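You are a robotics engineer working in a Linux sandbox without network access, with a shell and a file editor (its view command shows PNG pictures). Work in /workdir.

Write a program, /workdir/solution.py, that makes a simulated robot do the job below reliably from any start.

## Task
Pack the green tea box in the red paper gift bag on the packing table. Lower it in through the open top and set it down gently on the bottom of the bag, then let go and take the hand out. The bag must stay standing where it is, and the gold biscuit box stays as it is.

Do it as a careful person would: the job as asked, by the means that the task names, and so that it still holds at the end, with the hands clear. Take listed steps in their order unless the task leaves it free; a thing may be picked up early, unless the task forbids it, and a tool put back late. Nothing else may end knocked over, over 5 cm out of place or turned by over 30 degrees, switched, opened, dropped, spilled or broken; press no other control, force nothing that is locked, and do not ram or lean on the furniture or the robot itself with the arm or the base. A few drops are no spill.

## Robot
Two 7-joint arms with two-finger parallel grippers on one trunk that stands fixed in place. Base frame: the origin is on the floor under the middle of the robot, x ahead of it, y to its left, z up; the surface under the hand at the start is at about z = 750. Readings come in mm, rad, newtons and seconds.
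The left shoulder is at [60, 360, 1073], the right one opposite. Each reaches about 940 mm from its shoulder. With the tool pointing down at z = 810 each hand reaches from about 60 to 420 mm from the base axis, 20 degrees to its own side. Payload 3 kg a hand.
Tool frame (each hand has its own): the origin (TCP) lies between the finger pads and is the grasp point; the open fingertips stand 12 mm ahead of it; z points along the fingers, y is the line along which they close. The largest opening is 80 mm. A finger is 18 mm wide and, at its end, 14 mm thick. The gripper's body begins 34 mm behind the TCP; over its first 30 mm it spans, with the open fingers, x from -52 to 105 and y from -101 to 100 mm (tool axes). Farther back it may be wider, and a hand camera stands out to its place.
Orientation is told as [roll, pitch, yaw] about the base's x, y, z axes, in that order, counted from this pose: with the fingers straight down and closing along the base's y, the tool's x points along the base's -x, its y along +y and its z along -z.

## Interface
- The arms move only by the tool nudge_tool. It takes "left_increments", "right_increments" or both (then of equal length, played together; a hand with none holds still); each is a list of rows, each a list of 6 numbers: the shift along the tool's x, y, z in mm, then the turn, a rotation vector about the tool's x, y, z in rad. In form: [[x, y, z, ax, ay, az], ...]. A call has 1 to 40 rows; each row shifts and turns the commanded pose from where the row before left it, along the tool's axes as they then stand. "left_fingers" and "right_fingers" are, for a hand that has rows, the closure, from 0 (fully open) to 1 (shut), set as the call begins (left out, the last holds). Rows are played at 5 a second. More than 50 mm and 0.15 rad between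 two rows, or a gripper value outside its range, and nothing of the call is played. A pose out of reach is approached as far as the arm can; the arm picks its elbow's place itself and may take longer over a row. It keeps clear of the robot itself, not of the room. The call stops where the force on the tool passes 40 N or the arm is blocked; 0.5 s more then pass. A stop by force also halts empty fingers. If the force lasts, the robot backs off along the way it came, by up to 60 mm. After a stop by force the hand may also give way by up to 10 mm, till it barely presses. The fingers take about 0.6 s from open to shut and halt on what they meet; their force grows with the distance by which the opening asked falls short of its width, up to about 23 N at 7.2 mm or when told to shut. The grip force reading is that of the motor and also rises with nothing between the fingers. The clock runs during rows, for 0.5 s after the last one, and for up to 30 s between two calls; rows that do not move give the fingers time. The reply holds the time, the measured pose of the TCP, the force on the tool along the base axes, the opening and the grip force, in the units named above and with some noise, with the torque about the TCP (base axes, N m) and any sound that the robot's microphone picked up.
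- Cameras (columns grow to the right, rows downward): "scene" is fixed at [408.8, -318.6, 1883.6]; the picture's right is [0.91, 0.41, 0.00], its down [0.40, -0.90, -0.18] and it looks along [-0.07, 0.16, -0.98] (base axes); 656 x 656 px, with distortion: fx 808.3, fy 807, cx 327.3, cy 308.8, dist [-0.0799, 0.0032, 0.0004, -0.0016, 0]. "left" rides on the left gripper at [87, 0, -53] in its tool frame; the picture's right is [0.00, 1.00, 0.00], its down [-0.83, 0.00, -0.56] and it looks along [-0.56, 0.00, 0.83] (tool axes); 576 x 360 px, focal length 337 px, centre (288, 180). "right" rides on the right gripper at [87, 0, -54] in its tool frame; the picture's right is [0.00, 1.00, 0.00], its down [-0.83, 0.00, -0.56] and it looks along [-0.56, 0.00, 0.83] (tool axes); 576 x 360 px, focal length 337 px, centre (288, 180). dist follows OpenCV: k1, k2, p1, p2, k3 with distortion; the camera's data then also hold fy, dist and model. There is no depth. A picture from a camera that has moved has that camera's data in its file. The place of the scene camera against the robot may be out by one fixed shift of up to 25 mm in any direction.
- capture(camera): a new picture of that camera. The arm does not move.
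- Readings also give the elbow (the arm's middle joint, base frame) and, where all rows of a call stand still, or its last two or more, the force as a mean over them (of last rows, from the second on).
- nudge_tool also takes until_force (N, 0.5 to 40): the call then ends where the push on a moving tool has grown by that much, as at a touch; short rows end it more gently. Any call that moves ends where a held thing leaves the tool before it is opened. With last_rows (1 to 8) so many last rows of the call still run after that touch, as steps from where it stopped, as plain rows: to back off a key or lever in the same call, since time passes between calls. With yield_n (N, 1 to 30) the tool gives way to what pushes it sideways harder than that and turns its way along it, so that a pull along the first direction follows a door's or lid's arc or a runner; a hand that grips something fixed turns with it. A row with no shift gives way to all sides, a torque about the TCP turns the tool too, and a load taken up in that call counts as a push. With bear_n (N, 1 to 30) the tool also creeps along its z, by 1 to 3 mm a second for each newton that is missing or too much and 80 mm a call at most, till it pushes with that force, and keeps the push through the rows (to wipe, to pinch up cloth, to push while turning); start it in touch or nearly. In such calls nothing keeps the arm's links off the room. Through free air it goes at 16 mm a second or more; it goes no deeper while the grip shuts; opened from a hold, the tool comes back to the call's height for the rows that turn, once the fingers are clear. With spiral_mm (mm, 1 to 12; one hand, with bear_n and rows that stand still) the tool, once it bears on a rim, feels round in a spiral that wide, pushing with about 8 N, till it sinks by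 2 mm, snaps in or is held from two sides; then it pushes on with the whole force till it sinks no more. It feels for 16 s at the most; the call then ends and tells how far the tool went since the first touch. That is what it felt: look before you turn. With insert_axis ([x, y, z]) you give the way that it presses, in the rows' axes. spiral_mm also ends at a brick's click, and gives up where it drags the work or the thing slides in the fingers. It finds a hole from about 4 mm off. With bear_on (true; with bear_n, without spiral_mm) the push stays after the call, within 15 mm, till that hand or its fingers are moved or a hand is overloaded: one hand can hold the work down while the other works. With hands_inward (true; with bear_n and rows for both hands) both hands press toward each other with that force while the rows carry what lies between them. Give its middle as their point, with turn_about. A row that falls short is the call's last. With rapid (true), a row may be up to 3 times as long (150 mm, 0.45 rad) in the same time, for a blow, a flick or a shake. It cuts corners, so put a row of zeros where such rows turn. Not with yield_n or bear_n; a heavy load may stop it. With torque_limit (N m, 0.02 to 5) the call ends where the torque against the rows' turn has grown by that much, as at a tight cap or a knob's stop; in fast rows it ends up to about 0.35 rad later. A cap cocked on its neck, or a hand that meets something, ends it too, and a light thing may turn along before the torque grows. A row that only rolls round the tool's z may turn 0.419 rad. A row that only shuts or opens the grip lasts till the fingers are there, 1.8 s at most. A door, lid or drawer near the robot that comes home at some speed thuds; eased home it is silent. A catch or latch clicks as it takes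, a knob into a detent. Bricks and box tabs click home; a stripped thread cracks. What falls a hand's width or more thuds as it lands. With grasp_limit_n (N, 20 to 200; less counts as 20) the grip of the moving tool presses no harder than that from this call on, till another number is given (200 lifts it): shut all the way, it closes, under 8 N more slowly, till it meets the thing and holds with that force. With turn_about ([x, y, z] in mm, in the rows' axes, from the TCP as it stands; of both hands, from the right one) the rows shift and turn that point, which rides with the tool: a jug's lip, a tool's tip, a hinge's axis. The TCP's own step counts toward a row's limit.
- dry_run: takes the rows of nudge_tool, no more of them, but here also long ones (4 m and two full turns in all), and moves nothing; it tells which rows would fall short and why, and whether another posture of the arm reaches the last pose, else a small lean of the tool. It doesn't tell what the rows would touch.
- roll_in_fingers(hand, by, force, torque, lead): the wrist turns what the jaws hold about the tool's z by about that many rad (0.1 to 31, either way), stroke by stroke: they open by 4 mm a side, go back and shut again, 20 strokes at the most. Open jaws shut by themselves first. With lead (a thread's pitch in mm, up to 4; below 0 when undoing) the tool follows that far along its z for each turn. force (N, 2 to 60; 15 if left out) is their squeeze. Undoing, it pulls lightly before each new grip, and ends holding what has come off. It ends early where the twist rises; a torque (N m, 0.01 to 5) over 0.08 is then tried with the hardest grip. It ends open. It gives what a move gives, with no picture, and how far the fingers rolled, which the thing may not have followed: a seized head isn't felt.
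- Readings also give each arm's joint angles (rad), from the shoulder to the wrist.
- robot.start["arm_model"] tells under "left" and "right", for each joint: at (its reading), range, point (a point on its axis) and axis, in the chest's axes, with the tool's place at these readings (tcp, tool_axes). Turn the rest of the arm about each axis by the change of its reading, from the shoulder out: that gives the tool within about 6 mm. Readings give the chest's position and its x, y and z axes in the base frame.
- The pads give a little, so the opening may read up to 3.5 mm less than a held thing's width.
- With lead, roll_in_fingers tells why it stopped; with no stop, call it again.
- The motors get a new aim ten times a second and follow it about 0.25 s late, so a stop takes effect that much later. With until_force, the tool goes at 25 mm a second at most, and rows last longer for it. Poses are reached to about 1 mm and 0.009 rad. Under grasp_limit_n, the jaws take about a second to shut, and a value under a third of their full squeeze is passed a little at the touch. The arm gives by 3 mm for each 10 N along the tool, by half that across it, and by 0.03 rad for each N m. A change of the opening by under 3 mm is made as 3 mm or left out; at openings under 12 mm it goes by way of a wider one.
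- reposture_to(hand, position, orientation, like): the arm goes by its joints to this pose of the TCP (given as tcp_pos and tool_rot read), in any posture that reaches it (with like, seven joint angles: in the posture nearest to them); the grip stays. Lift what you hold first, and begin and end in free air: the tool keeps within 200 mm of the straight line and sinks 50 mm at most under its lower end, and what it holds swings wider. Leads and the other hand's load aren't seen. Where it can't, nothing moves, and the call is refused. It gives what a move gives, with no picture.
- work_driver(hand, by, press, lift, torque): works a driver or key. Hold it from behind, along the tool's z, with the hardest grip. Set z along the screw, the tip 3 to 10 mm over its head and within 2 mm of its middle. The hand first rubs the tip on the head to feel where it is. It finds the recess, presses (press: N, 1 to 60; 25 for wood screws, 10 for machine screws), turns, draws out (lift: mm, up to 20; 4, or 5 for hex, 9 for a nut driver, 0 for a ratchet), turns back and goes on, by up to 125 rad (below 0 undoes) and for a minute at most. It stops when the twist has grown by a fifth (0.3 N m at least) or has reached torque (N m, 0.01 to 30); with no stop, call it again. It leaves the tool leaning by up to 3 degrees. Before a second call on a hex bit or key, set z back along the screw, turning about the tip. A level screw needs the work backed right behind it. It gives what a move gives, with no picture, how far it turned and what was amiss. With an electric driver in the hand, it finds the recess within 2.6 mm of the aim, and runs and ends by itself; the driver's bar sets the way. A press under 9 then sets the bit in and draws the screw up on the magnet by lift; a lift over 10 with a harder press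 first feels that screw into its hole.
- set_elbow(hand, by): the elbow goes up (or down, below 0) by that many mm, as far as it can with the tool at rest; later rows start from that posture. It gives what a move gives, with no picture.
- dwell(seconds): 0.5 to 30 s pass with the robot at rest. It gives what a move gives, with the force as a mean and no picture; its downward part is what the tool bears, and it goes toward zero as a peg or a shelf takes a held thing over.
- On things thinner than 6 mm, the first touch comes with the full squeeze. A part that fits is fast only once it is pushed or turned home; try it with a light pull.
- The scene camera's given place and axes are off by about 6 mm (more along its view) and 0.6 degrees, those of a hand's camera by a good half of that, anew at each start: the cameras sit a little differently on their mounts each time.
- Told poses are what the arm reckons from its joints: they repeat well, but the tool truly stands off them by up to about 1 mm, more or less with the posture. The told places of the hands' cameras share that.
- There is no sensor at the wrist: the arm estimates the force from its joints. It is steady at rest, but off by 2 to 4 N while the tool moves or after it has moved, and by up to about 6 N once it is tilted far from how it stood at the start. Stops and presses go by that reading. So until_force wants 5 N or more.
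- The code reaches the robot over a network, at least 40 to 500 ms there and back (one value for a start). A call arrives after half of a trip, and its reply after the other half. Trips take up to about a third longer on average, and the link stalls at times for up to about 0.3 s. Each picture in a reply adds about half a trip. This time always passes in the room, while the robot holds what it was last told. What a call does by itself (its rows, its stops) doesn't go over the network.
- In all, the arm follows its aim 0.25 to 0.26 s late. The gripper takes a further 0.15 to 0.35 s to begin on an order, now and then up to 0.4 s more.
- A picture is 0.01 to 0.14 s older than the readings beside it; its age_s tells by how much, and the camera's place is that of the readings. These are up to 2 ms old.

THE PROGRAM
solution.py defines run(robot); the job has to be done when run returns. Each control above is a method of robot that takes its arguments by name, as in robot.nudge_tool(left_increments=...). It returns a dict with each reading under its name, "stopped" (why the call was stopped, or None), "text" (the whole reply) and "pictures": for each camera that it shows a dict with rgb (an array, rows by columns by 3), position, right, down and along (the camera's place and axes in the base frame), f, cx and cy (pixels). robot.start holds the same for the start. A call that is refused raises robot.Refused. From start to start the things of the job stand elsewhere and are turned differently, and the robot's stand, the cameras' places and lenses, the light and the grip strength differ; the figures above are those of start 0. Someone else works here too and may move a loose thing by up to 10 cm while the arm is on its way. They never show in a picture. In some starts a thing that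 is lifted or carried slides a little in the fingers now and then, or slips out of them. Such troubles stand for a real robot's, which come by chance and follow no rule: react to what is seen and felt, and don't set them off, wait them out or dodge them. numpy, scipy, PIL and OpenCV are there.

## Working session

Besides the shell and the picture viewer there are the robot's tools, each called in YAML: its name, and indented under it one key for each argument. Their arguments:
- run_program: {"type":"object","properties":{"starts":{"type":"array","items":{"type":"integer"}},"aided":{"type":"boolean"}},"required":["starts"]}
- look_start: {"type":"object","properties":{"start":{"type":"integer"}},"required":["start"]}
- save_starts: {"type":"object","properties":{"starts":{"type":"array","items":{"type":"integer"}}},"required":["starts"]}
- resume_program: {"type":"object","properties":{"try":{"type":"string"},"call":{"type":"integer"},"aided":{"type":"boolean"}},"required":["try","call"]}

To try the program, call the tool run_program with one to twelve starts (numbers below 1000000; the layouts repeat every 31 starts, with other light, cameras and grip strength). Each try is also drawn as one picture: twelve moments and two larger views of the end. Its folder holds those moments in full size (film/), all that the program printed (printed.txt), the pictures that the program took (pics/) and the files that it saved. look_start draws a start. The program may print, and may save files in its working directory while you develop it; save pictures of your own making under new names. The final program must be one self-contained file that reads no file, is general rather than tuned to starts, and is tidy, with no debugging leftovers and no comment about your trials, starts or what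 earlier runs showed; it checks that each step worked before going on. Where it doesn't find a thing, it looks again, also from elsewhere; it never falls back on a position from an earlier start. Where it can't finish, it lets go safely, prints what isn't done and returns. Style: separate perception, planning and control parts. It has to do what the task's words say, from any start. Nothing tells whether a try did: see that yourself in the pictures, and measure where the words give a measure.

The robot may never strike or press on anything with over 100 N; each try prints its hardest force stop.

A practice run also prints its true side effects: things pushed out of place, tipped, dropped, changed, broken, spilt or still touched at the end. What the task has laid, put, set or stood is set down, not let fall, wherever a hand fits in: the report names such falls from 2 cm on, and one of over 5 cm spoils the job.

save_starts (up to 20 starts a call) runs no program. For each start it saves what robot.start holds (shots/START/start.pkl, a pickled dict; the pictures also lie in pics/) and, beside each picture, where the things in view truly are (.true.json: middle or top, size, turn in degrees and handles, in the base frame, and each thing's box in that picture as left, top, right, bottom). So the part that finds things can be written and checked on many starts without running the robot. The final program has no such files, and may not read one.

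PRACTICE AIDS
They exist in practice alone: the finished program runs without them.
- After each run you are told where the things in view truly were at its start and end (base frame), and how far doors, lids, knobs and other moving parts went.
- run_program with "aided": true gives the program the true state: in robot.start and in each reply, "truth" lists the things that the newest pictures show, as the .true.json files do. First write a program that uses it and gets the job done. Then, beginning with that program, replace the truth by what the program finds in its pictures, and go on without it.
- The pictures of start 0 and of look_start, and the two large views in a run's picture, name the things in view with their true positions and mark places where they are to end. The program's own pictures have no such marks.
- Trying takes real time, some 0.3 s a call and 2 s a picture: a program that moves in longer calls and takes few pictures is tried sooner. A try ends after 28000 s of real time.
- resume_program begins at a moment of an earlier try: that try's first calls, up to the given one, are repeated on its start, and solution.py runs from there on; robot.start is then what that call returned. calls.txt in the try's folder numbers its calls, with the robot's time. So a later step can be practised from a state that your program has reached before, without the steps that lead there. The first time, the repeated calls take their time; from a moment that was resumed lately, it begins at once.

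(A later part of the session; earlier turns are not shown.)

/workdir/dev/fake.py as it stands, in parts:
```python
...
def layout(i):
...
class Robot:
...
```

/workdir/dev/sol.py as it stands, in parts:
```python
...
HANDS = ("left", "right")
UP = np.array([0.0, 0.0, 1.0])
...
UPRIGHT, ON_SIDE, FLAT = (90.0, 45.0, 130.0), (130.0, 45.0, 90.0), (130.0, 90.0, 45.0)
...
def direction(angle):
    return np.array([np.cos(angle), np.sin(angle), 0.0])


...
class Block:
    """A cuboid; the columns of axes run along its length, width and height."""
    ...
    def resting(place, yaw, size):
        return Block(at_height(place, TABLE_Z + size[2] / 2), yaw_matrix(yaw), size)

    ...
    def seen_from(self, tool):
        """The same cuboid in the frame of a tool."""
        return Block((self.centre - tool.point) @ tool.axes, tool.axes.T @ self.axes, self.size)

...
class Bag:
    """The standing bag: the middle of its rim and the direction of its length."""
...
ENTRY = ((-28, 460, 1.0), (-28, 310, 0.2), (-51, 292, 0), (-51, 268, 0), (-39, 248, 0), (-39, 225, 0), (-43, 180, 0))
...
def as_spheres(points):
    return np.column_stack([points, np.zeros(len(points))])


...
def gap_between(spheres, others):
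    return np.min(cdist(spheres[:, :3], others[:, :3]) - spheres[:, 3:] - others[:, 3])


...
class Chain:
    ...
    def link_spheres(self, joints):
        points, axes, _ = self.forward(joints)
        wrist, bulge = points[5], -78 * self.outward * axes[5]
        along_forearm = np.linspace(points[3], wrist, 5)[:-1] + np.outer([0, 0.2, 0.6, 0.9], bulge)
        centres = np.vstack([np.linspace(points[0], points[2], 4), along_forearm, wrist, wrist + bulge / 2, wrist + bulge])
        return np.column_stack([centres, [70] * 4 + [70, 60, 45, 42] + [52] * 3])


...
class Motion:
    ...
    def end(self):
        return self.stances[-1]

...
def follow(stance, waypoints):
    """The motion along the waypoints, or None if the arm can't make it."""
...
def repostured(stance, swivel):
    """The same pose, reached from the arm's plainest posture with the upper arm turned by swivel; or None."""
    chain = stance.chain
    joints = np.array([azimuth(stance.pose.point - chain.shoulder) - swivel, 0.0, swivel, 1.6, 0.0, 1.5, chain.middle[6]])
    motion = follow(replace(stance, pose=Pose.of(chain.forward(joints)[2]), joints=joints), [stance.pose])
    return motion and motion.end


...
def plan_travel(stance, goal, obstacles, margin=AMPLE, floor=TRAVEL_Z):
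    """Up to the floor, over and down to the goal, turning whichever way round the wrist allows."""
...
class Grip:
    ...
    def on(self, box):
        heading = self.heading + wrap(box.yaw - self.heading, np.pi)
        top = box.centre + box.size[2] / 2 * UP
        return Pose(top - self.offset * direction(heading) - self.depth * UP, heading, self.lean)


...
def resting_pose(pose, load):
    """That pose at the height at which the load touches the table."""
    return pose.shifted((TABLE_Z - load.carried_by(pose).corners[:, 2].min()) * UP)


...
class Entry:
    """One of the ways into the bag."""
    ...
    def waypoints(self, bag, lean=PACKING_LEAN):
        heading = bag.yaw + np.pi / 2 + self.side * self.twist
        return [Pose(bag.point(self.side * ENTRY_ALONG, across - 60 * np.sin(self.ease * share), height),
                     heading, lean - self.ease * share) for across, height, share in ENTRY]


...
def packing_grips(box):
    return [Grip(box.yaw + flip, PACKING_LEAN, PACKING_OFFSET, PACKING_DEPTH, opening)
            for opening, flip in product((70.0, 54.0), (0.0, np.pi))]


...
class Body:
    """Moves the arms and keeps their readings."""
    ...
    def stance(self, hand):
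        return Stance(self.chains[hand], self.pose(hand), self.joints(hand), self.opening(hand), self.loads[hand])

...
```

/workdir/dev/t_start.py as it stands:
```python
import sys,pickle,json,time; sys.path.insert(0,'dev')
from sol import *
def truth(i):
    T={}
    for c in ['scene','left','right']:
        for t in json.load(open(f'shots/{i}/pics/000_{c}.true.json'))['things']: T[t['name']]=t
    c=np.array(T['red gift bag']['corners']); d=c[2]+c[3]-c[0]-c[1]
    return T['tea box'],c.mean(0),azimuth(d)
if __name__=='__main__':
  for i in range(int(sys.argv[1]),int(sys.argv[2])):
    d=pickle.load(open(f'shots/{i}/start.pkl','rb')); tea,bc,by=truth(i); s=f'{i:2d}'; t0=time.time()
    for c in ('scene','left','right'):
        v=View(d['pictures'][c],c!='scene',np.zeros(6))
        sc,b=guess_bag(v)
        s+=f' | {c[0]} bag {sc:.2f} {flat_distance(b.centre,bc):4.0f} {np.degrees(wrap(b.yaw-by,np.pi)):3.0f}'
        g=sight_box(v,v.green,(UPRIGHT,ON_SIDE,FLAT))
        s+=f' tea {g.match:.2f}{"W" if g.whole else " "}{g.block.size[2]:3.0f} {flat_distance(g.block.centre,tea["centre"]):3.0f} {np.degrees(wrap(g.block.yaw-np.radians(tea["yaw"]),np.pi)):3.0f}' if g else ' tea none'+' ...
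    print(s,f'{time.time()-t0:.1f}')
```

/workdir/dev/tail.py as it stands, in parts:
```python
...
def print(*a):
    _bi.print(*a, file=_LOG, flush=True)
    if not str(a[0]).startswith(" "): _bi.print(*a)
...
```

```bash
cd /workdir; cat src/3_control.py src/4_job.py
```

```text
# ======================================================================================================
# Control
# ======================================================================================================

ROWS_PER_CALL = 40
TOOL_AT_ZERO = np.diag([-1.0, 1.0, -1.0])
GUARD_FORCE, TOUCH_FORCE = 10.0, 6.0

# The longest shift and turn of one row.
EMPTY_PACE, LOADED_PACE, GENTLE_PACE = (40.0, 0.13), (25.0, 0.08), (12.0, 0.06)
PUSH_PACE, CAREFUL_PACE, TOUCH_PACE = (5.0, 0.06), (5.0, 0.03), (1.5, 0.03)


class Setback(Exception):
    """A step did not turn out as it should."""


class Slip(Setback):
    def __init__(self, place):
        super().__init__("the box slipped out of the fingers")
        self.place = place


class Body:
    """Moves the arms and keeps their readings."""

    def __init__(self, robot):
        self.robot, self.readings = robot, robot.start
        chest = Frame(np.array(robot.start["chest position"], float), np.array(robot.start["chest axes"], float).T)
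        self.chains = {hand: Chain(hand, robot.start["arm_model"][hand], chest, self.joints(hand), self.tool(hand))
                       for hand in HANDS}
        self.loads = dict.fromkeys(HANDS)

    def tool(self, hand):
        axes = Rotation.from_euler("xyz", self.readings[f"{hand}_tool_rot"]).as_matrix() @ TOOL_AT_ZERO
        return Frame(np.array(self.readings[f"{hand}_tcp_pos"], float), axes)

    def pose(self, hand):
        return Pose.of(self.tool(hand))

    def opening(self, hand):
        return self.readings[f"{hand}_gripper_width"]

    def joints(self, hand):
        return np.array(self.readings[f"{hand}_joint angles"], float)

    def stance(self, hand):
        return Stance(self.chains[hand], self.pose(hand), self.joints(hand), self.opening(hand), self.loads[hand])

    def grips_box(self, hand):
        return abs(self.opening(hand) - UPRIGHT[1]) < 6.0

    def picture(self, camera):
        return self.robot.capture(camera=camera)["pictures"][camera]

    def command(self, control, **arguments):
        """Gives the reason for a stop, or None."""
        try:
            self.readings = control(**arguments)
        except self.robot.Refused as refusal:
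            raise Setback(f"a move was refused ({refusal})") from refusal
        for holder in HANDS:
            if self.loads[holder] and not self.grips_box(holder):
                self.loads[holder] = None
                raise Slip(self.tool(holder).point)
        return self.readings["stopped"]

    def nudge(self, hand, rows, **options):
        return self.command(self.robot.nudge_tool, **{f"{hand}_increments": rows}, **options)

    def assume(self, stance):
        """Change to that posture of the arm; the hand ends where it is."""
        hand = stance.chain.hand
        if np.abs(stance.joints - self.joints(hand)).max() > 0.1:
            stopped = self.command(self.robot.reposture_to, hand=hand, like=stance.joints.tolist(),
                                   position=self.readings[f"{hand}_tcp_pos"], orientation=self.readings[f"{hand}_tool_rot"])
            if stopped:
                raise Setback(f"the {hand} arm did not change its posture ({stopped})")

    def play(self, hand, waypoints, pace, **options):
        """Go along the waypoints; gives why the hand did not get to their end, or None."""
        poses = [self.pose(hand)]
        for waypoint in waypoints:
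            poses += poses[-1].steps_to(waypoint, *pace)
        for first in range(0, len(poses) - 1, ROWS_PER_CALL):
            part = poses[first:first + ROWS_PER_CALL + 1]
            rows = [[*map(float, (b.point - a.point) @ a.axes), *map(float, turn_vector(a.axes.T @ b.axes))]
                    for a, b in zip(part, part[1:])]
            stopped = self.nudge(hand, rows, **options)
            if stopped:
                return stopped
            tool = self.tool(hand)
            if np.linalg.norm(tool.point - part[-1].point) > 10 or np.linalg.norm(turn_vector(tool.axes.T @ part[-1].axes)) > 0.05:
                return "the arm fell short"
        return None

    def move(self, hand, waypoints, pace=None, **options):
        stopped = self.play(hand, waypoints, pace or (LOADED_PACE if self.loads[hand] else EMPTY_PACE), **options)
        if stopped:
            raise Setback(f"a move of the {hand} hand ended early ({stopped})")

    def feel_along(self, hand, waypoints):
        self.move(hand, waypoints, CAREFUL_PACE, until_force=GUARD_FORCE)

    def back_off(self, hand, distance):
        self.move(hand, [self.pose(hand).backed(distance)], LOADED_PACE)

    def set_fingers(self, hand, opening):
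        self.loads[hand] = None
        for _ in range(3):
            if abs(self.opening(hand) - opening) < 2.0:
                return
            self.nudge(hand, [[0.0] * 6] * 4, **{f"{hand}_fingers": 1 - opening / FULL_OPENING})
        raise Setback("the fingers did not open")

    def take(self, hand, load):
        self.nudge(hand, [[0.0] * 6] * 5, **{f"{hand}_fingers": 1.0})
        if not self.grips_box(hand):
            raise Setback("the fingers did not close on the box")
        self.loads[hand] = load

    def touch_down(self, hand, slack):
        """Lower the load until it stands at the table's height; it may have slid down in the fingers by slack."""
        resting, height = resting_pose(self.pose(hand), self.loads[hand]), np.inf
        for _ in range(4):
            stopped = self.play(hand, [resting.shifted(-6 * UP)], TOUCH_PACE, until_force=TOUCH_FORCE)
            before, height = height, self.tool(hand).point[2] - resting.point[2]
            if height < 3.0 or (height < slack and before - height < 2.0):
                return
        raise Setback(f"the box did not come to stand ({stopped})")


# ======================================================================================================
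# The job
# ======================================================================================================

MOST_STEPS, MOST_SETBACKS = 12, 7
SEARCH_PLACES = [np.array([x, y, TABLE_Z]) for x in (500.0, 800.0) for y in (0.0, 350.0, -350.0, 650.0)]
ALL_ROUND = np.pi / 2 * np.arange(4)


class Job:
    def __init__(self, robot):
        self.body, self.scene = Body(robot), Scene()
        self.mounts = dict.fromkeys(("scene", *HANDS), np.zeros(6))
        self.uncalibrated = set(HANDS)
        self.hands = list(HANDS)        # in the order of preference
        self.packers = []               # those that reach into the bag
        self.table_views = []           # by the free hands since the last setback
        self.taken_from = None
        self.note_roughly([self.view(camera, picture) for camera, picture in robot.start["pictures"].items()])

    # ---- Looking ----

    def view(self, camera, picture=None):
        view = View(picture or self.body.picture(camera), camera in HANDS, self.mounts[camera])
        if camera in self.uncalibrated and self.body.opening(camera) > FULL_OPENING - 2:
            mount = fit_mount(view.mounted(np.zeros(6)), self.body.tool(camera), self.body.opening(camera))
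            if mount is not None:
                self.mounts[camera] = view.mount = mount
                self.uncalibrated.remove(camera)
        if camera in HANDS and not self.body.loads[camera]:
            self.table_views.append(view)
        return view

    def note_roughly(self, views):
        """Fill in what is not known from the best of these pictures."""
        if not self.scene.bag:
            score, bag = max(map(guess_bag, views), key=lambda guess: guess[0])
            self.scene.bag = bag if score > 0.22 else None
        if not self.scene.tea:
            self.scene.tea = best_box([sight_box(view, view.green, (UPRIGHT, ON_SIDE, FLAT)) for view in views], 0.45)
        if not self.scene.gold:
            self.scene.gold = best_box([sight_box(view, view.gold, (UPRIGHT,)) for view in views], 0.6)

    def look_at(self, target, headings, distance):
        """A picture from above, by a free hand if one gets there; None if neither does."""
        stances = sorted(self.stances(), key=lambda stance: bool(stance.load))
        motion = plan_look(stances, target, headings, distance, self.scene.everything)
        if not motion:
            return None
        self.travel(motion)
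        return self.view(motion.hand)

    def search(self, name):
        """Look about until the bag or the tea box is known roughly."""
        if not getattr(self.scene, name):
            self.note_roughly([self.view(camera) for camera in ("scene", *HANDS)])
        for place in SEARCH_PLACES:
            if getattr(self.scene, name):
                return
            view = self.look_at(place, (0.0, np.pi), 600.0)
            self.note_roughly([view] * bool(view) + [self.view("scene")])
        if not getattr(self.scene, name):
            raise Setback(f"the {name} was not found")

    def measure_bag(self):
        """Fit the bag's rim in a picture from above; gives that picture."""
        for distance in (310.0, 310.0, 340.0, 280.0):
            self.search("bag")
            guess = self.scene.bag
            self.choose_hands()
            view = self.look_at(guess.centre, guess.yaw + ALL_ROUND[1::2], distance)
            if not view:
                continue
            score, rough = guess_bag(view)
            fit = fit_rim(view, rough)
            if fit.match > 0.6 and fit.length > 600 and fit.ends > 60:
                self.scene.bag = fit.bag
                return view
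            self.scene.bag = rough if score > 0.22 else None
        raise Setback("the bag's rim could not be made out")

    def measure_tea(self):
        """Fit the tea box in a picture from above; gives that picture."""
        for distance in (400.0, 400.0, 450.0, 370.0):
            self.search("tea")
            guess = self.scene.tea
            view = self.look_at(guess.centre + guess.size[2] / 2 * UP, guess.yaw + ALL_ROUND, distance)
            if not view:
                continue
            seen = sight_box(view, view.green, (UPRIGHT, ON_SIDE, FLAT))
            self.scene.tea = best_box([seen], 0.45)
            if seen and seen.whole and seen.match > 0.7 and flat_distance(seen.block.centre, guess.centre) < 50:
                return view
        raise Setback("the tea box could not be made out")

    def measure_gold(self, view):
        """Fit the gold box in that picture, or in one of its own if it stands near the tea box and is not seen well."""
        def fits_in(view):
            seen = view and sight_box(view, view.gold, (UPRIGHT,))
            if seen and seen.match > 0.7 and (seen.whole or not self.scene.gold):
                self.scene.gold = seen.block
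                return seen.whole
            return False

        if not fits_in(view) and self.scene.gold and flat_distance(self.scene.gold.centre, self.scene.tea.centre) < 250:
            fits_in(self.look_at(self.scene.gold.centre + UPRIGHT[2] / 2 * UP, self.scene.gold.yaw + ALL_ROUND, 400.0))

    def sees_box_in_bag(self):
        view = self.measure_bag()
        seen = sight_box(view, view.green, (UPRIGHT, ON_SIDE, FLAT))
        return bool(seen) and self.scene.bag.block.distance(seen.block.centre) < 0

    def check_load(self, hand):
        """See how the box sits in the fingers now; gives the picture."""
        view = self.view(hand)
        load = sight_held_box(view, self.body.tool(hand), self.body.loads[hand])
        if load:
            self.body.loads[hand] = load
        return view, bool(load)

    # ---- Moving ----

    def stances(self):
        """How the arms stand, and then the other postures that a free arm could change to."""
        present = [self.body.stance(hand) for hand in self.hands]
        others = [repostured(stance, swivel) for stance in present for swivel in (0.0, 0.5, -0.5) if not stance.load]
        return present + [stance for stance in others if stance]

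    def choose_hands(self):
        """Prefer an arm that can pack, and of those the one nearer to its work."""
        self.packers = packing_hands(self.stances(), self.scene)
        things = [thing.centre for thing in (self.scene.bag, self.scene.tea) if thing]
        self.hands.sort(key=lambda hand: (hand not in self.packers,
                                          max(flat_distance(self.body.chains[hand].shoulder, thing) for thing in things)))

    def make_room(self, *motions):
        """Take the other arm out of the way of these motions, if it is in it."""
        hand = motions[0].hand
        idle = self.body.stance(HANDS[1 - HANDS.index(hand)])
        swept = np.vstack([motion.spheres for motion in motions])
        if gap_between(idle.spheres, swept) < 35.0:
            motion = plan_giving_way(idle, self.body.stance(hand), swept, self.scene.everything)
            if not motion:
                raise Setback("the other arm can't get out of the way")
            self.body.move(motion.hand, motion.waypoints)

    def travel(self, motion, *then, pace=None):
        self.make_room(motion, *then)
        self.body.assume(motion.start)
        self.body.move(motion.hand, motion.waypoints, pace)

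    def come_close(self, approach, *then):
        """Bring the open hand over the tea box and see that it is still where it was; gives the box."""
        self.body.set_fingers(approach.hand, approach.start.opening)
        self.travel(approach, *then)
        view = self.view(approach.hand)
        seen = refit_box(view, view.green, self.scene.tea, (40, 20, 12, 8))
        if seen.match < 0.6 or displacement(seen.block, self.scene.tea, 45.0) > 10:
            raise Setback("the tea box has moved")
        return seen.block

    def pick_up(self, pick, *then):
        """Close the fingers on the tea box; gives the hand."""
        body, hand = self.body, pick.approach.hand
        self.scene.tea = self.come_close(pick.approach, pick.descent, *then)
        pose = pick.grip.on(self.scene.tea)
        try:
            body.feel_along(hand, [pose.backed(STAND_OFF - 10), pose])
            expected = self.scene.tea.seen_from(body.tool(hand))
            between = sight_held_box(self.view(hand), body.tool(hand), expected)
            if not between or np.linalg.norm(between.centre - expected.centre) > 7:
                raise Setback("the tea box is not between the fingers")
            body.take(hand, replace(between, centre=between.centre * [1, 0, 1]))
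        except Setback:
            body.set_fingers(hand, pick.grip.opening)
            body.move(hand, [pose.backed(STAND_OFF)], GENTLE_PACE)
            raise
        self.taken_from = body.pose(hand)
        return hand

    def carry_to(self, hand, pose):
        """Take the held box to just above the table, level, with the hand at that place."""
        stance = self.body.stance(hand)
        pose = replace(pose, lean=level_lean(pose, stance.load))
        motion = first_of(plan_put(stance, pose, self.scene.bystanders, margin, floor)
                          for margins in MARGINS for floor in FLOORS for margin in margins)
        if not motion:
            raise Setback("there is no room to put the box down")
        self.travel(motion, pace=GENTLE_PACE)

    def put_down(self, hand, pose):
        """Stand the held box on the table with the hand at that place, and draw the hand back."""
        body = self.body
        self.carry_to(hand, pose)
        self.check_load(hand)
        if abs(level_lean(body.pose(hand), body.loads[hand]) - body.pose(hand).lean) > np.radians(4):
            self.carry_to(hand, body.pose(hand))
        self.let_go(hand, 12.0)
        body.back_off(hand, STAND_OFF)

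    def let_go(self, hand, slack):
        self.body.touch_down(hand, slack)
        self.scene.tea = as_resting(self.body.loads[hand].carried_by(self.body.tool(hand)))
        self.body.set_fingers(hand, RELEASE_OPENING)

    def hover_over_bag(self, hand):
        """Carry the held box over the bag's mouth, following the bag if it has been moved; gives the way in."""
        body = self.body
        for _ in range(3):
            packing = plan_packing(body.stance(hand), self.scene)
            if not packing:
                raise Setback("the hand can't get into the bag from here")
            self.travel(packing.carry, packing.descent)
            view, load_seen = self.check_load(hand)
            fit = fit_rim(view, self.scene.bag, (20, 12, 6, 4))
            if fit.match > 0.6 and displacement(fit.bag, self.scene.bag, 100.0) < 10:
                lean = level_lean(packing.descent.end.pose, body.loads[hand])
                if not load_seen or abs(lean - PACKING_LEAN) > np.radians(6):
                    raise Setback("the box has shifted in the fingers")
                return packing.entry.waypoints(self.scene.bag, lean)
            self.measure_bag()
        raise Setback("the bag is not where it was measured")

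    # ---- Steps ----

    def pack(self, step):
        """Take the box, lower it to the bottom of the bag, let go and take the hand out."""
        body, hand = self.body, self.pick_up(step.pick, step.lift)
        body.move(hand, step.lift.waypoints[:1], GENTLE_PACE)
        body.move(hand, step.lift.waypoints[1:])
        way_in = self.hover_over_bag(hand)
        way_in.append(resting_pose(way_in[-1], body.loads[hand]).shifted(20 * UP))
        try:
            body.feel_along(hand, way_in)
            self.let_go(hand, 18.0)
        finally:
            height = body.pose(hand).point[2]
            body.move(hand, [pose for pose in reversed(way_in) if pose.point[2] > height], (8.0, 0.03))

    def move(self, step):
        self.put_down(self.pick_up(step.pick), step.pose)

    def push(self, step):
        self.come_close(step.approach, step.stroke)
        hand, way = step.stroke.hand, step.stroke.waypoints
        self.body.feel_along(hand, way[:1])
        self.body.move(hand, way[1:], PUSH_PACE)
        self.scene.tea = Block.resting(way[-1].point, self.scene.tea.yaw, ON_SIDE)

    def choose_step(self):
        """Measure the boxes and plan; if nothing can be done, see more of the table round the tea box and plan again."""
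        self.measure_gold(self.measure_tea())
        for round_about in ((), ALL_ROUND):
            for bearing in round_about:
                self.look_at(self.scene.tea.centre + 180 * direction(bearing), ALL_ROUND, 450.0)
            self.scene.clutter = Clutter(self.table_views, self.scene.tea)
            self.choose_hands()
            step = self.packers and StepPlanner(self.stances(), self.packers).next_step(self.scene)
            if step:
                return step
        raise Setback("no arm finds a way to take the box into the bag")

    def clear_hands(self):
        """Stand a held box down where it came from, open the fingers and take the hands up."""
        for hand in HANDS:
            if self.body.loads[hand]:
                self.put_down(hand, self.taken_from)
            self.body.set_fingers(hand, max(self.body.opening(hand), RELEASE_OPENING))
            stance = self.body.stance(hand)
            lift = lowest(stance.spheres[:len(HAND_SPHERES)]) < RIM_Z and plan_lift(stance, self.scene.everything)
            if lift:
                self.travel(lift)

    # ---- The whole ----

    def run(self):
        steps, setbacks, bag_unsure = 0, [], True
        while steps <= MOST_STEPS and len(setbacks) < MOST_SETBACKS:
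            try:
                self.clear_hands()
                if bag_unsure and self.sees_box_in_bag():
                    print("The tea box is in the bag.")
                    return
                step = self.choose_step()
                {Pack: self.pack, Move: self.move, Push: self.push}[type(step)](step)
                steps, bag_unsure = steps + 1, isinstance(step, Pack)
            except Setback as setback:
                print(f"Setback: {setback}.")
                setbacks, bag_unsure, self.table_views = setbacks + [setback], True, []
                if isinstance(setback, Slip):
                    self.scene.tea = Block.resting(setback.place, 0.0, UPRIGHT)
        self.give_up()

    def give_up(self):
        try:
            self.clear_hands()
        except Setback as setback:
            print(f"The hands could not be cleared: {setback}.")
        print("Not done: the tea box is not packed in the bag.")


def run(robot):
    Job(robot).run()
```

```bash
cd /workdir; cat dev/fake.py dev/tail.py dev/par.sh dev/lg.sh dev/build.sh
```

```text
"""Kinematic stand-in for the robot: perception replaced by truth."""
import sys,pickle,json,time,os; sys.path.insert(0,'dev')
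import sol
from sol import *
from t_start import truth
np.set_printoptions(suppress=True,linewidth=200,precision=0)
def layout(i):
    f=f'dev/lay_{i}.pkl'
    if not os.path.exists(f):
        d=pickle.load(open(f'shots/{i}/start.pkl','rb')); tea,bc,by=truth(i); S=[]
        for c in ('scene','left','right'):
            v=View(d['pictures'][c],c!='scene',np.zeros(6)); S.append(sight_box(v,v.gold,(UPRIGHT,)))
        gold=best_box(S,0.4)
        known={2:(650,-203),3:(738,230),4:(730,-70),5:(559,230),6:(784,-70),7:(528,330),8:(547,-20),9:(650,-55),10:(650,400),11:(584,-120),12:(539,-70)}
        if i in known: gold=Block.resting(known[i],np.pi/2,UPRIGHT)
        if direction(by+np.pi/2)@bc<0: by+=np.pi
        d=dict(d,pictures={})
        pickle.dump((d,bc,by,tea['centre'],np.radians(tea['yaw']),gold.centre,gold.yaw),open(f,'wb'))
    d,bc,by,tc,ty,gc,gy=pickle.load(open(f,'rb'))
    return d,Scene(Bag(at_height(bc,RIM_Z),by),Block.resting(tc,ty,UPRIGHT),Block.resting(gc,gy,UPRIGHT))
for _i in range(40): layout(_i)
class World: pass
W=World()
class FakeView:
    def __init__(s,*a): s.green='g'; s.gold='o'
    def mounted(s,m): return s
class FakeClutter(Clutter):
    def __init__(s,views,tea):
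        g=level_grid(s.CELL,TABLE_Z); p=g.reshape(-1,3); by=W.y0
        bare=(p[:,0]>290)&(p[:,0]<950)&(p[:,1]<by+780)&(p[:,1]>by-500)&(np.linalg.norm(p-tea.centre,axis=1)<380)
        for b in W.others: bare&=b.distance(p+UP)>6
        bare&=(W.bag.block.distance(p+UP)>25)&(W.gold.distance(p+UP)>15)
        bare|=tea.distance(p)<20
        s.corner,s.room=g[0,0,:2],s.CELL*cv2.distanceTransform(bare.reshape(g.shape[:2]).astype(np.uint8),cv2.DIST_L2,5)
sol.View=FakeView; sol.Clutter=FakeClutter; sol.fit_mount=lambda *a:np.zeros(6)
sol.guess_bag=lambda v:(1.0,W.bag); sol.fit_rim=lambda *a:RimFit(W.bag,1,1000,200)
sol.sight_box=lambda v,c,s:Sighting(W.tea if c=='g' else W.gold,1.0,True)
sol.refit_box=lambda *a:Sighting(W.tea,1.0,True); sol.sight_held_box=lambda v,t,e:e
class Robot:
    class Refused(Exception): pass
    def __init__(s,d):
        s.start=dict(d,pictures={'scene':{1:1}}); s.r=dict(d); s.b=Body(s); s.held=None; s.rows=0; s.heldrows=0
    def capture(s,camera): return {'pictures':{camera:{1:1}}}
    def reposture_to(s,hand,like,position,orientation):
        OUT.append(f"rep{np.abs(np.array(like)-s.r[hand+'_joint angles']).max():.1f}"); s.r=dict(s.r,stopped=None); s.r[hand+'_joint angles']=like; return s.r
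    def nudge_tool(s,**k):
        h='left' if 'left_increments' in k else 'right'; s.b.readings=s.r; T=s.b.tool(h); q=s.b.joints(h); ch=copy(s.b.chains[h]); ch.low=ch.low-0.1; ch.high=ch.high+0.1
        r=dict(s.r,stopped=None)
        if h+'_fingers' in k:
            w=80*(1-k[h+'_fingers'])
            if w<40: w=44; s.held=(h,W.tea.seen_from(T))
            elif s.held and s.held[0]==h: W.tea=as_resting(s.held[1].carried_by(T)); s.held=None
            r[h+'_gripper_width']=w
        for row in k[h+'_increments']:
            N=Frame(T.point+T.axes@row[:3],T.axes@turn_matrix(row[3:])); q2=ch.track(q,N)
            if q2 is None or np.any((q2<ch.low)|(q2>ch.high)): print('   short'); break
            T,q=N,q2; s.rows+=1
            if s.held and s.held[0]==h:
                z=s.held[1].carried_by(T).corners[:,2].min()
                if z<TABLE_Z+1 and k.get('until_force'): r['stopped']='touch'; break
        r[h+'_tcp_pos']=T.point; r[h+'_tool_rot']=Rotation.from_matrix(T.axes@TOOL_AT_ZERO).as_euler('xyz'); r[h+'_joint angles']=q
        s.r=r; return r
def show(b): return f"{b.centre[:2]} y{np.degrees(wrap(b.yaw,np.pi)):.0f} h{b.size[2]:.0f}"
class J(Job):
    def choose_step(s):
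        t=time.time(); st=super().choose_step(); t=time.time()-t
        if isinstance(st,Push): OUT.append(f"{'tip' if len(st.stroke.waypoints)>6 else 'drag'} {st.stroke.hand[0]} g{gap_to(st.stroke.spheres,s.scene.bystanders):.0f} {t:.0f}s")
        else:
            g=st.pick.grip; o=f"{type(st).__name__} {st.pick.approach.hand[0]} ln{np.degrees(g.lean):.0f} o{g.offset:.0f} w{g.opening:.0f} g{gap_to(st.pick.descent.spheres,s.scene.bystanders):.0f} {t:.0f}s"
            OUT.append(o)
        return st
    def push(s,st):
        super().push(st); w=st.stroke.waypoints
        if len(w)>6:
            u=at_height(w[-1].point-w[0].point,0); u/=np.linalg.norm(u); W.tea=Block.resting(W.tea.centre+79*u,W.tea.yaw,ON_SIDE)
        else: W.tea=Block.resting(w[-1].point,W.tea.yaw,FLAT)
    def travel(s,m,*then,pace=None):
        if m.start.load and pace: OUT.append(f"(up{max(x.load.carried_by(x.pose).corners[:,2].min() for x in m.stances)-750:.0f} d{flat_distance(m.start.pose.point,m.end.pose.point):.0f})")
        super().travel(m,*then,pace=pace)
OUT=[]; sol.MOST_SETBACKS=2
def run_case(i,seed=None,size=None):
    d,sc=layout(i%31); d=dict(layout(i)[0]); W.bag,W.tea,W.gold=sc.bag,sc.tea,sc.gold; W.y0=y=sc.bag.centre[1] if i%31!=1 else -50
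    W.others=[Block.resting((500,y+615),0,(45,45,78)),Block.resting((480,y+470),2.0,(140,16,16)),Block.resting((480,y+700),0,(80,110,20)),Block.resting((700,y+660),0,(90,60,5))]
    if seed is not None:
        rng=np.random.default_rng(seed*100+i)
        while True:
            r=rng.uniform(20,100 if size==UPRIGHT else 160); t=Block.resting(sc.tea.centre+r*direction(rng.uniform(0,7)),rng.uniform(0,7),size)
            if gap_to(edge_spheres(t),[W.bag.block,W.gold,*W.others])>8 and 300<t.corners[:,0].min() and t.corners[:,0].max()<940: W.tea=t; break
    OUT.clear(); first=show(W.tea); sol.print=lambda *a:OUT.append(str(a[0])); t=time.time()
    J(Robot(d)).run()
    print(f"{i:2d} {first}:",' | '.join(OUT).replace('The tea box is in the bag.','OK'),f'{time.time()-t:.0f}s',flush=True)
if __name__=='__main__':
    a=sys.argv[1:]; ids=[int(x) for x in a[0].split(',')] if ',' in a[0] else range(*map(int,a[0].split('-')))
    for i in ids:
        run_case(i,*((int(a[1]),{'u':UPRIGHT,'s':ON_SIDE,'f':FLAT}[a[2]]) if len(a)>1 else ()))


# ---------------- development tail ----------------
import pickle as _pickle, time as _time
np.set_printoptions(suppress=True, linewidth=200, precision=1)
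_PICS = []
import builtins as _bi
_LOG = open("log.txt", "w")
def print(*a):
    _bi.print(*a, file=_LOG, flush=True)
    if not str(a[0]).startswith(" "): _bi.print(*a)
def _truth(reply):
    t = reply.get("truth")
    if not t: return ""
    out = []
    for x in (t["things"] if isinstance(t, dict) else t):
        if x["name"] == "tea box": out.append(f"tea {x.get('centre')} y{x.get('yaw')} t{x.get('tilt')}")
        if x["name"] == "red gift bag": out.append(f"bag {np.mean(x['corners'], axis=0) if 'corners' in x else x.get('centre')} top {x.get('top_z')}")
    return " TRUE " + "; ".join(out)
_nudge = Body.nudge
def nudge(self, hand, rows, **o):
    try: return _nudge(self, hand, rows, **o)
    finally:
        r = self.readings; p = self.pose(hand)
        print(f"  t{r['time']:.0f} {hand[0]} {len(rows)}r {p.point} hd{np.degrees(wrap(p.heading)):.0f} ln{np.degrees(p.lean):.0f} w{r[hand+'_gripper_width']} F{r[hand+'_wrist_force']} q{np.round(r[hand+'_joint angles'],2).tolist()}", (r['stopped'] or '')[:110], ('TEXT ' + r['text'][:300].replace('\n', ' | ')) if any(k in r['text'] for k in ('short', 'reach', 'sound', 'heard', 'thud', 'block')) else '')
Body.nudge = nudge
def picture(self, camera):
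    r = self.robot.capture(camera=camera); p = dict(r["pictures"][camera])
    print(f"  pic{len(_PICS)} {camera}{_truth(r)}")
    _PICS.append(dict(p, cam=camera, state={k: v for k, v in self.readings.items() if k not in ('pictures', 'text', 'truth')}, truth=r.get("truth")))
    return p
Body.picture = picture
def _log(name, show):
    f = globals()[name]
    def g(*a, **k):
        r = f(*a, **k); print(f"    {name}:", show(r, *a)); return r
    globals()[name] = g
_b = lambda b: f"{b.centre} y{np.degrees(wrap(b.yaw, np.pi)):.1f}"
_log("fit_rim", lambda r, *a: f"{_b(r.bag)} m{r.match:.2f} len{r.length:.0f} ends{r.ends:.0f}")
_log("sight_box", lambda r, v, c, s: r and f"{'tea' if len(s) > 1 else 'gold'} {_b(r.block)} m{r.match:.2f} {r.whole}")
_log("sight_held_box", lambda r, v, t, e: r and f"d{r.centre - e.centre} swing{np.degrees(turn_vector(r.axes @ e.axes.T)[1]):.1f}")
_log("fit_mount", lambda r, *a: r if r is None else r[:3])
_log("plan_giving_way", lambda r, *a: r and r.end.pose.point)
_refit = refit_box
def refit_box(v, c, g, *a):
    r = _refit(v, c, g, *a)
    if a: print(f"    refit: {_b(r.block)} m{r.match:.2f}")
    return r
_hover = Job.hover_over_bag
def hover(self, hand):
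    p = plan_packing(self.body.stance(hand), self.scene)
    if p: print(f"    entry side {p.entry.side} tw{np.degrees(p.entry.twist):.0f} ease{np.degrees(p.entry.ease):.0f} rim{p.rim_gap:.1f} q{np.round(p.descent.end.joints, 2).tolist()}")
    return _hover(self, hand)
Job.hover_over_bag = hover
_choose = Job.choose_step
def choose(self):
    st = _choose(self)
    if isinstance(st, Push): print(f"{'tip' if len(st.stroke.waypoints) > 6 else 'drag'} {st.stroke.hand[0]} gap{gap_to(st.stroke.spheres, self.scene.bystanders):.0f}")
    else:
        g = st.pick.grip
        print(f"{type(st).__name__} h{self.scene.tea.size[2]:.0f} {st.pick.approach.hand[0]} ln{np.degrees(g.lean):.0f} o{g.offset:.0f} w{g.opening:.0f} gap{gap_to(st.pick.descent.spheres, self.scene.bystanders):.0f}" + (f" to {st.pose.point[:2]}" if isinstance(st, Move) else ""))
    return st
Job.choose_step = choose
_assume = Body.assume
def assume(self, st):
    h = st.chain.hand; q = self.joints(h); _assume(self, st)
    if np.abs(st.joints - q).max() > 0.1: print(f"  reposture {h} {np.round(q, 2).tolist()} -> {np.round(self.joints(h), 2).tolist()} asked {np.round(st.joints, 2).tolist()} t{self.readings['time']}")
Body.assume = assume
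def run(robot):
    try: Job(robot).run()
    finally: _pickle.dump(_PICS, open("pics.pkl", "wb"))
#!/bin/bash
# par.sh A M B args : two halves in parallel
cd /workdir; export OMP_NUM_THREADS=1 OPENBLAS_NUM_THREADS=1
a=$1; m=$2; b=$3; shift 3
timeout 560 python3 dev/fake.py $a-$m "$@" > /tmp/a.txt 2>&1 &
timeout 560 python3 dev/fake.py $m-$b "$@" > /tmp/b.txt 2>&1; wait; cat /tmp/a.txt /tmp/b.txt | cut -c1-330
#!/bin/bash
# compact log view
sed -e 's/ q\[[^]]*\]//' -e 's/; bag \[[^]]*\] top [0-9.]*//' -e 's/the force on the tool changed by as much as was asked.*/TOUCH/' runs/$1/log.txt | cut -c1-${2:-230} | grep -v 'fit_mount\|sight_box: None'
#!/bin/bash
cd /workdir; cat src/[0-9]_*.py > dev/sol.py; cp dev/sol.py solution.py
if [ -n "$1" ]; then cat dev/$1 >> solution.py; fi
```

```bash
cd /workdir; bash dev/build.sh tail.py; cat > dev/t_l1.py <<'EOF'
import sys; sys.path.insert(0,'dev')
from fake import *
np.set_printoptions(precision=2)
d,sc=layout(1)
b=Body(Robot(d))
print(sc.bag.centre,np.degrees(sc.bag.yaw), {h:b.chains[h].shoulder for h in HANDS})
ch=b.chains['left']; print(ch.low,ch.high)
box=Block.resting(np.zeros(2),0.0,UPRIGHT); load=box.seen_from(packing_grips(box)[0].on(box))
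for hand in HANDS:
  ch=copy(b.chains[hand]); ch.low=ch.low-1; ch.high=ch.high+1
  for sw in (0,0.5,-0.5):
    st=replace(b.stance(hand),chain=ch); st=repostured(st,sw)
    if not st: continue
    st=replace(st,opening=45,load=load)
    for ease,tw,side in product((0,20),(5,),(1,-1)):
        e=Entry(side,np.radians(tw),np.radians(ease)); w=e.waypoints(sc.bag)
        c=plan_travel(st,w[0],[])
        if not c: print(hand,sw,ease,tw,side,'no carry'); continue
        de=follow(c.end,w[1:]+[resting_pose(w[-1],load)])
        if not de: print(hand,sw,ease,tw,side,'no descent'); continue
        Q=np.array([s.joints for s in de.stances]); rim=as_spheres(sc.bag.rim_points+4*UP)
        print(hand,sw,ease,tw,side,'top',c.end.joints,'min q4',Q[:,3].min(),'end',Q[-1],'rim',gap_between(ch.link_spheres(Q[-1]),rim).round(1))
EOF
python3 dev/t_l1.py; bash dev/lg.sh 029_start1 | head -30; ls runs/009_start1 runs/028_start1
```

```text
[ 742.5    35.25 1046.  ] -138.21421946339896 {'left': array([  60. ,  360.1, 1073. ]), 'right': array([  60. , -359.9, 1073. ])}
[-2.71 -1.58 -2.71  0.62 -2.71  0.2  -3.5 ] [2.71 1.58 2.71 2.89 2.71 2.97 1.93]
left 0 0 5 1 no carry
left 0 0 5 -1 no carry
left 0 20 5 1 top [ 0.34  0.57  0.27  0.9  -0.15  1.72 -3.34] min q4 0.6438817599809852 end [ 0.4   0.98  0.21  1.04 -0.25  1.52 -3.28] rim -3.5
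left 0 20 5 -1 no carry
left 0.5 0 5 1 no carry
left 0.5 0 5 -1 no carry
left 0.5 20 5 1 top [ 0.09  0.66  0.76  0.89 -0.44  1.77 -3.23] min q4 0.6171010429262765 end [ 0.18  1.07  0.62  1.02 -0.58  1.6  -3.15] rim 0.8
left 0.5 20 5 -1 no carry
left -0.5 0 5 1 no carry
left -0.5 0 5 -1 no carry
left -0.5 20 5 1 top [ 0.51  0.56 -0.03  0.9   0.    1.72  2.87] min q4 0.676278638073333 end [ 0.55  0.97 -0.04  1.05 -0.05  1.51  2.91] rim -9.5
left -0.5 20 5 -1 no carry
right 0 0 5 1 no carry
right 0 0 5 -1 no carry
right 0 20 5 1 no carry
right 0 20 5 -1 no carry
right 0.5 0 5 1 no carry
right 0.5 0 5 -1 no carry
right 0.5 20 5 1 no carry
right 0.5 20 5 -1 no carry
right -0.5 0 5 1 no carry
right -0.5 0 5 -1 no carry
right -0.5 20 5 1 no carry
right -0.5 20 5 -1 no carry
    sight_box: tea [799.8 340.3 815. ] y44.7 m0.83 True
    sight_box: tea [826.9 384.6 795. ] y53.4 m0.89 False
    sight_box: tea [809.4 361.5 815. ] y45.3 m0.88 False
    sight_box: gold [904.4 238.3 815. ] y44.7 m0.81 True
    sight_box: gold [ 592.3 -101.4  815. ] y-64.8 m0.54 True
    sight_box: gold [563.   41.1 815. ] y42.2 m0.52 True
  reposture left [0.02, -0.45, 0.05, 1.99, 0.02, 1.6, 0.07] -> [-0.58, -0.53, 0.48, 1.99, 0.24, 1.62, -0.14] asked [-0.6, -0.53, 0.5, 1.98, 0.25, 1.63, -0.15] t6.6
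  t15 l 38r [ 669.8   93.  1251.5] hd-50 ln-38 w80.0 F[0.1, 3.3, 1.1]  
  pic0 left TRUE tea [813.0, 361.0, 815.0] y-135.0 t0
    fit_rim: [ 745.8   34.3 1046. ] y41.8 m0.96 len965 ends260
  t20 l 20r [ 760.8  301.  1193.1] hd44 ln-26 w80.0 F[-0.6, 1.8, 0.8]  
  pic1 left TRUE tea [813.0, 361.0, 815.0] y-135.0 t0
    sight_box: tea [815.  363.4 815. ] y44.9 m0.95 True
    sight_box: gold [919.5 258.2 815. ] y44.6 m0.90 True
  t29 l 14r [ 865.6  364.  1159.6] hd-0 ln-38 w80.0 F[-1.3, 3.4, 0.2]  
  pic2 left TRUE tea [813.0, 361.0, 815.0] y-135.0 t0
  t32 l 8r [ 760.1  543.  1178.3] hd-0 ln-26 w80.0 F[-2.3, 2.6, -1.7]  
  pic3 left TRUE tea [813.0, 361.0, 815.0] y-135.0 t0
  t35 l 14r [ 580.5  362.9 1178.5] hd0 ln-26 w80.0 F[-2.9, 4.2, -0.4]  
  pic4 left TRUE tea [813.0, 361.0, 815.0] y-135.0 t0
  t39 l 14r [ 760.5  183.1 1177.5] hd0 ln-26 w80.0 F[-1.5, 3.7, -1.3]  
  pic5 left TRUE tea [813.0, 361.0, 815.0] y-135.0 t0
Setback: no arm finds a way to take the box into the bag.
  t51 l 14r [ 709.5   74.5 1269.9] hd-49 ln-26 w80.0 F[-2.1, 2.9, 0.9]  
  pic6 left TRUE tea [813.0, 361.0, 815.0] y-135.0 t0
    fit_rim: [ 746.2   34.6 1046. ] y41.8 m0.94 len945 ends235
    sight_box: tea [807.2 339.9 815. ] y0.0 m0.31 False
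  t56 l 20r [ 774.9  325.4 1193.7] hd45 ln-25 w80.0 F[-1.3, 1.8, 1.3]  
  pic7 left TRUE tea [813.0, 361.0, 815.0] y-135.0 t0
    sight_box: tea [815.1 363.7 815. ] y45.0 m0.95 True
runs/009_start1:
pics

runs/028_start1:
calls.txt
film
film.png
pics
printed.txt
solution.py
```

look_start:
  start: 1

```text
time: 0.0
left_tcp_pos: [465.9, 321.3, 1278.2]
left_tool_rot: [0.0, 0.0, 0.0]
left_wrist_force: [0.0, 0.0, 0.0]
left_torque: [0.0, 0.0, 0.0]
left_gripper_width: 80.0
left_grip_force: 0.0
left_joint angles: [0.023, -0.449, 0.054, 1.993, 0.024, 1.595, 0.072]
left_elbow: [-2.9, 357.1, 1394.1]
right_tcp_pos: [498.2, -154.9, 1294.0]
right_tool_rot: [0.0, 0.0, 0.0]
right_wrist_force: [0.0, 0.0, 0.0]
right_torque: [0.0, 0.0, 0.0]
right_gripper_width: 80.0
right_grip_force: 0.1
right_joint angles: [0.298, -0.206, 0.12, 1.724, 0.024, 1.623, 0.417]
right_elbow: [72.1, -345.9, 1399.1]
chest position: [-0.0, 0.1, 1073.0]
chest axes: [[1.0, 0.0, 0.0], [0.0, 1.0, 0.0], [0.0, 0.0, 1.0]]
pictures: runs/030_start1/pics/000_scene.png, runs/030_start1/pics/000_right.png, runs/030_start1/pics/000_left.png
```

View /workdir/runs/030_start1/pics/000_scene.png

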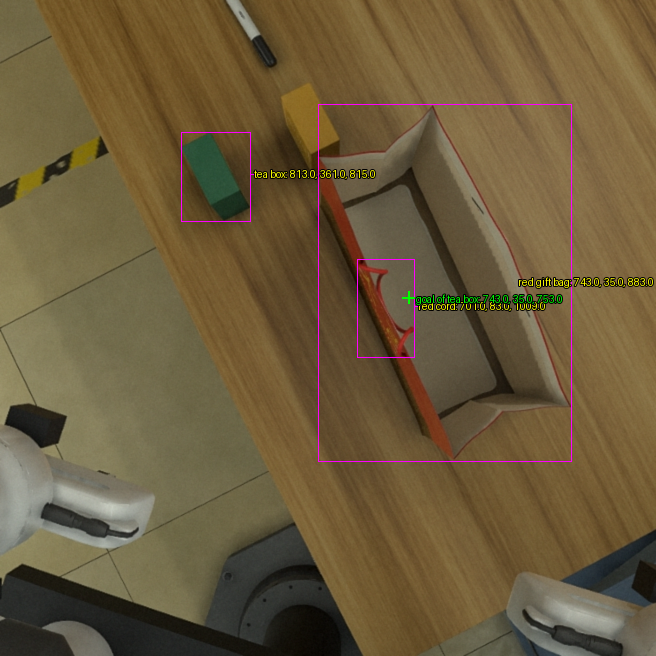

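```bash
cd /workdir; python3 - <<'EOF'
import sys; sys.path.insert(0,'dev')
from fake import *
np.set_printoptions(precision=3)
d,sc=layout(1)
print(d['arm_model']['left'])
for i in range(31):
    d,sc=layout(i); print(i, sc.bag.centre[:2].round(), round(np.degrees(sc.bag.yaw)), sc.tea.centre[:2].round(), round(np.degrees(sc.tea.yaw)), sc.gold.centre[:2].round())
EOF
```

```text
{'at': [0.02217, -0.44785, 0.05393, 1.99404, 0.02391, 1.59488, 0.07156], 'range': [[-2.86234, 2.86234], [-1.72788, 1.72788], [-2.86234, 2.86234], [0.10472, 3.03687], [-2.86234, 2.86234], [-0.57596, 3.12414], [-3.64774, 2.07694]], 'point': [[60.0, 360.0, 0.0], [60.0, 360.0, 0.0], [-76.8, 363.0, 284.8], [-2.7, 356.9, 320.5], [378.1, 327.8, 412.2], [378.1, 327.8, 412.2], [465.9, 321.4, 305.2]], 'axis': [[0.0, 0.0, -1.0], [0.0222, 0.9998, 0.0], [0.4329, -0.0096, -0.9014], [0.0708, 0.9972, 0.0234], [-0.9972, 0.0713, -0.0241], [0.0714, 0.9975, -0.0005], [0.0, 0.0005, 1.0]], 'slides': [False, False, False, False, False, False, False], 'tcp': [465.9, 321.4, 205.2], 'tool_axes': [[-1.0, -0.0001, 0.0], [-0.0001, 1.0, -0.0005], [0.0, -0.0005, -1.0]]}
0 [ 500. -350.] -93 [333. -70.] -90 [482. -69.]
1 [742.  35.] -138 [813. 361.] -135 [904. 238.]
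2 [ 500. -400.] -93 [ 479. -167.] -75 [ 650. -203.]
3 [500. -50.] -93 [629. 339.] -142 [738. 230.]
4 [ 500. -350.] -93 [454. -18.] -41 [730. -70.]
5 [500. -50.] -93 [559. 332.] 30 [559. 230.]
6 [ 500. -350.] -93 [746.  35.] 151 [784. -70.]
7 [500.  50.] -93 [378. 330.] -90 [528. 330.]
8 [ 550. -300.] -93 [397. -20.] -90 [547. -20.]
9 [ 500. -400.] -93 [638. 140.] -45 [650. -55.]
10 [500.  50.] -93 [731. 359.] 110 [650. 400.]
11 [ 500. -400.] -93 [ 453. -154.] -110 [ 584. -120.]
12 [ 500. -350.] -93 [470. -90.] -94 [539. -70.]
13 [ 500. -300.] -93 [634.  85.] -143 [646. -55.]
14 [ 500. -350.] -93 [480.  -5.] -148 [ 644. -168.]
15 [ 500. -350.] -93 [582.  55.] 124 [761. -72.]
16 [500. -50.] -93 [584. 335.] -165 [603. 228.]
17 [ 500. -350.] -93 [589. -96.] -111 [706. -71.]
18 [ 500. -300.] -93 [567.  50.] 155 [784. -25.]
19 [500.  50.] -93 [493. 326.] 110 [643. 272.]
20 [ 500. -400.] -93 [ 319. -120.] -90 [ 464. -123.]
21 [500. -50.] -93 [566. 319.] -164 [704. 230.]
22 [ 500. -350.] -93 [632.   4.] 43 [ 648. -198.]
23 [ 500. -350.] -93 [591. 124.] -92 [605. -71.]
24 [ 550. -100.] -93 [515. 140.] -113 [591. 187.]
25 [500.  50.] -93 [356. 330.] -90 [518. 332.]
26 [ 500. -350.] -93 [331. -70.] -90 [462. -58.]
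27 [ 500. -400.] -93 [ 314. -120.] -90 [ 466. -118.]
28 [500. 250.] -93 [538. 642.] -83 [512. 532.]
29 [ 500. -350.] -93 [593. -32.] 65 [494. -67.]
30 [ 500. -350.] -93 [524. -60.] -26 [615. -80.]
```

```bash
cd /workdir; cat > dev/t_l1.py <<'EOF'
import sys; sys.path.insert(0,'dev')
from fake import *
np.set_printoptions(precision=2)
d,sc=layout(1)
b=Body(Robot(d))
box=Block.resting(np.zeros(2),0.0,UPRIGHT); load=box.seen_from(packing_grips(box)[0].on(box))
hand='left'
ch=copy(b.chains[hand]); ch.low=ch.low-1; ch.high=ch.high+1
for E in (((-28, 460, 1.0), (-28, 310, 0.2)),((-28, 450, 1.0), (-28, 370, 0.8),(-30, 310, 0.45))):
  sol.ENTRY=E+ENTRY[2:]
  for sw in (0,0.25,0.5):
   for out in (0,5,10):
    st=replace(b.stance(hand),chain=ch); st=repostured(st,sw)
    st=replace(st,opening=45,load=load)
    bag=Bag(sc.bag.centre+out*direction(-0.44),sc.bag.yaw)
    for ease,tw,side in product((20,),(5,),(1,)):
        e=Entry(side,np.radians(tw),np.radians(ease)); w=e.waypoints(bag)
        c=plan_travel(st,w[0],[])
        if not c: print(hand,sw,ease,tw,side,'no carry'); continue
        de=follow(c.end,w[1:]+[resting_pose(w[-1],load)])
        if not de: print(hand,sw,ease,tw,side,'no descent'); continue
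        Q=np.array([s.joints for s in de.stances]); rim=as_spheres(bag.rim_points+4*UP)
        print(sw,out,'q4',Q[:,3],'q7',Q[:,6].min().round(2),'rim',gap_between(ch.link_spheres(Q[-1]),rim).round(1))
EOF
python3 dev/t_l1.py; grep -h "entry side" runs/029*/log.txt | cut -c1-120
```

```text
0 0 q4 [0.91 0.9  0.88 0.85 0.81 0.75 0.64 0.75 0.81 0.89 0.8  0.88 0.94 1.   1.02 1.03 1.04] q7 -3.34 rim -3.5
left 0 20 5 1 no descent
left 0 20 5 1 no descent
0.25 0 q4 [0.9  0.89 0.87 0.84 0.8  0.74 0.63 0.73 0.8  0.88 0.79 0.86 0.93 0.99 1.01 1.02 1.03] q7 -3.29 rim 0.9
left 0.25 20 5 1 no descent
left 0.25 20 5 1 no descent
0.5 0 q4 [0.89 0.88 0.86 0.83 0.79 0.72 0.62 0.71 0.79 0.87 0.78 0.84 0.92 0.98 1.   1.01 1.02] q7 -3.25 rim 0.8
left 0.5 20 5 1 no descent
left 0.5 20 5 1 no descent
0 0 q4 [1.02 1.06 1.1  1.13 1.1  1.07 1.03 0.81 0.89 0.8  0.88 0.94 1.   1.02 1.03 1.04] q7 -3.34 rim -3.6
0 5 q4 [0.97 1.02 1.06 1.09 1.06 1.02 0.98 0.72 0.83 0.7  0.79 0.87 0.94 0.96 0.98 0.99] q7 -3.34 rim -3.7
0 10 q4 [0.92 0.97 1.01 1.04 1.01 0.97 0.93 0.56 0.74 0.54 0.7  0.8  0.88 0.9  0.92 0.93] q7 -3.35 rim -3.6
0.25 0 q4 [1.02 1.06 1.09 1.12 1.1  1.06 1.02 0.8  0.89 0.79 0.86 0.93 0.99 1.01 1.02 1.03] q7 -3.28 rim 0.9
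0.25 5 q4 [0.97 1.01 1.05 1.08 1.05 1.02 0.97 0.71 0.82 0.69 0.78 0.86 0.94 0.95 0.97 0.98] q7 -3.28 rim 0.9
0.25 10 q4 [0.92 0.96 1.   1.04 1.01 0.97 0.92 0.54 0.73 0.53 0.69 0.79 0.86 0.89 0.91 0.92] q7 -3.31 rim 0.9
0.5 0 q4 [1.01 1.05 1.08 1.11 1.09 1.05 1.01 0.79 0.87 0.78 0.85 0.92 0.98 1.   1.01 1.02] q7 -3.23 rim 0.8
0.5 5 q4 [0.96 1.   1.04 1.07 1.04 1.01 0.96 0.7  0.8  0.68 0.77 0.85 0.92 0.94 0.96 0.97] q7 -3.24 rim 0.8
0.5 10 q4 [0.91 0.96 0.99 1.03 1.   0.96 0.91 0.52 0.72 0.51 0.66 0.77 0.85 0.88 0.9  0.91] q7 -3.28 rim 0.8
    entry side -1 tw5 ease0 rim0.1 q[0.54, 0.14, -0.4, 2.44, 0.19, 0.95, -3.01]
    entry side -1 tw5 ease0 rim-0.8 q[0.17, 0.15, 0.07, 2.42, 0.16, 0.94, -2.88]
    entry side -1 tw5 ease0 rim-0.6 q[-0.45, 0.16, 0.57, 2.44, 0.02, 0.94, -2.88]
    entry side -1 tw5 ease0 rim-1.7 q[-0.23, 0.14, 0.36, 2.45, 0.07, 0.93, -2.91]
    entry side 1 tw5 ease0 rim-1.1 q[-0.19, 1.18, 1.26, 1.71, -0.81, 1.31, -1.83]
    entry side -1 tw5 ease0 rim-0.6 q[0.58, 0.15, -0.45, 2.44, 0.2, 0.95, -3.02]
    entry side -1 tw5 ease0 rim-0.7 q[-0.36, 0.18, 0.59, 2.42, 0.05, 0.92, -2.79]
    entry side 1 tw5 ease0 rim-0.5 q[0.83, 0.41, -0.17, 2.04, 0.36, 1.04, -2.69]
    entry side 1 tw5 ease0 rim-0.0 q[-1.64, 1.27, 1.53, 2.33, -1.15, 1.65, -2.53]
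    entry side 1 tw5 ease0 rim-1.7 q[0.36, 0.42, 0.32, 2.05, 0.12, 1.01, -2.57]
    entry side -1 tw5 ease0 rim-1.1 q[0.63, 0.15, -0.59, 2.45, 0.18, 0.95, -3.11]
```

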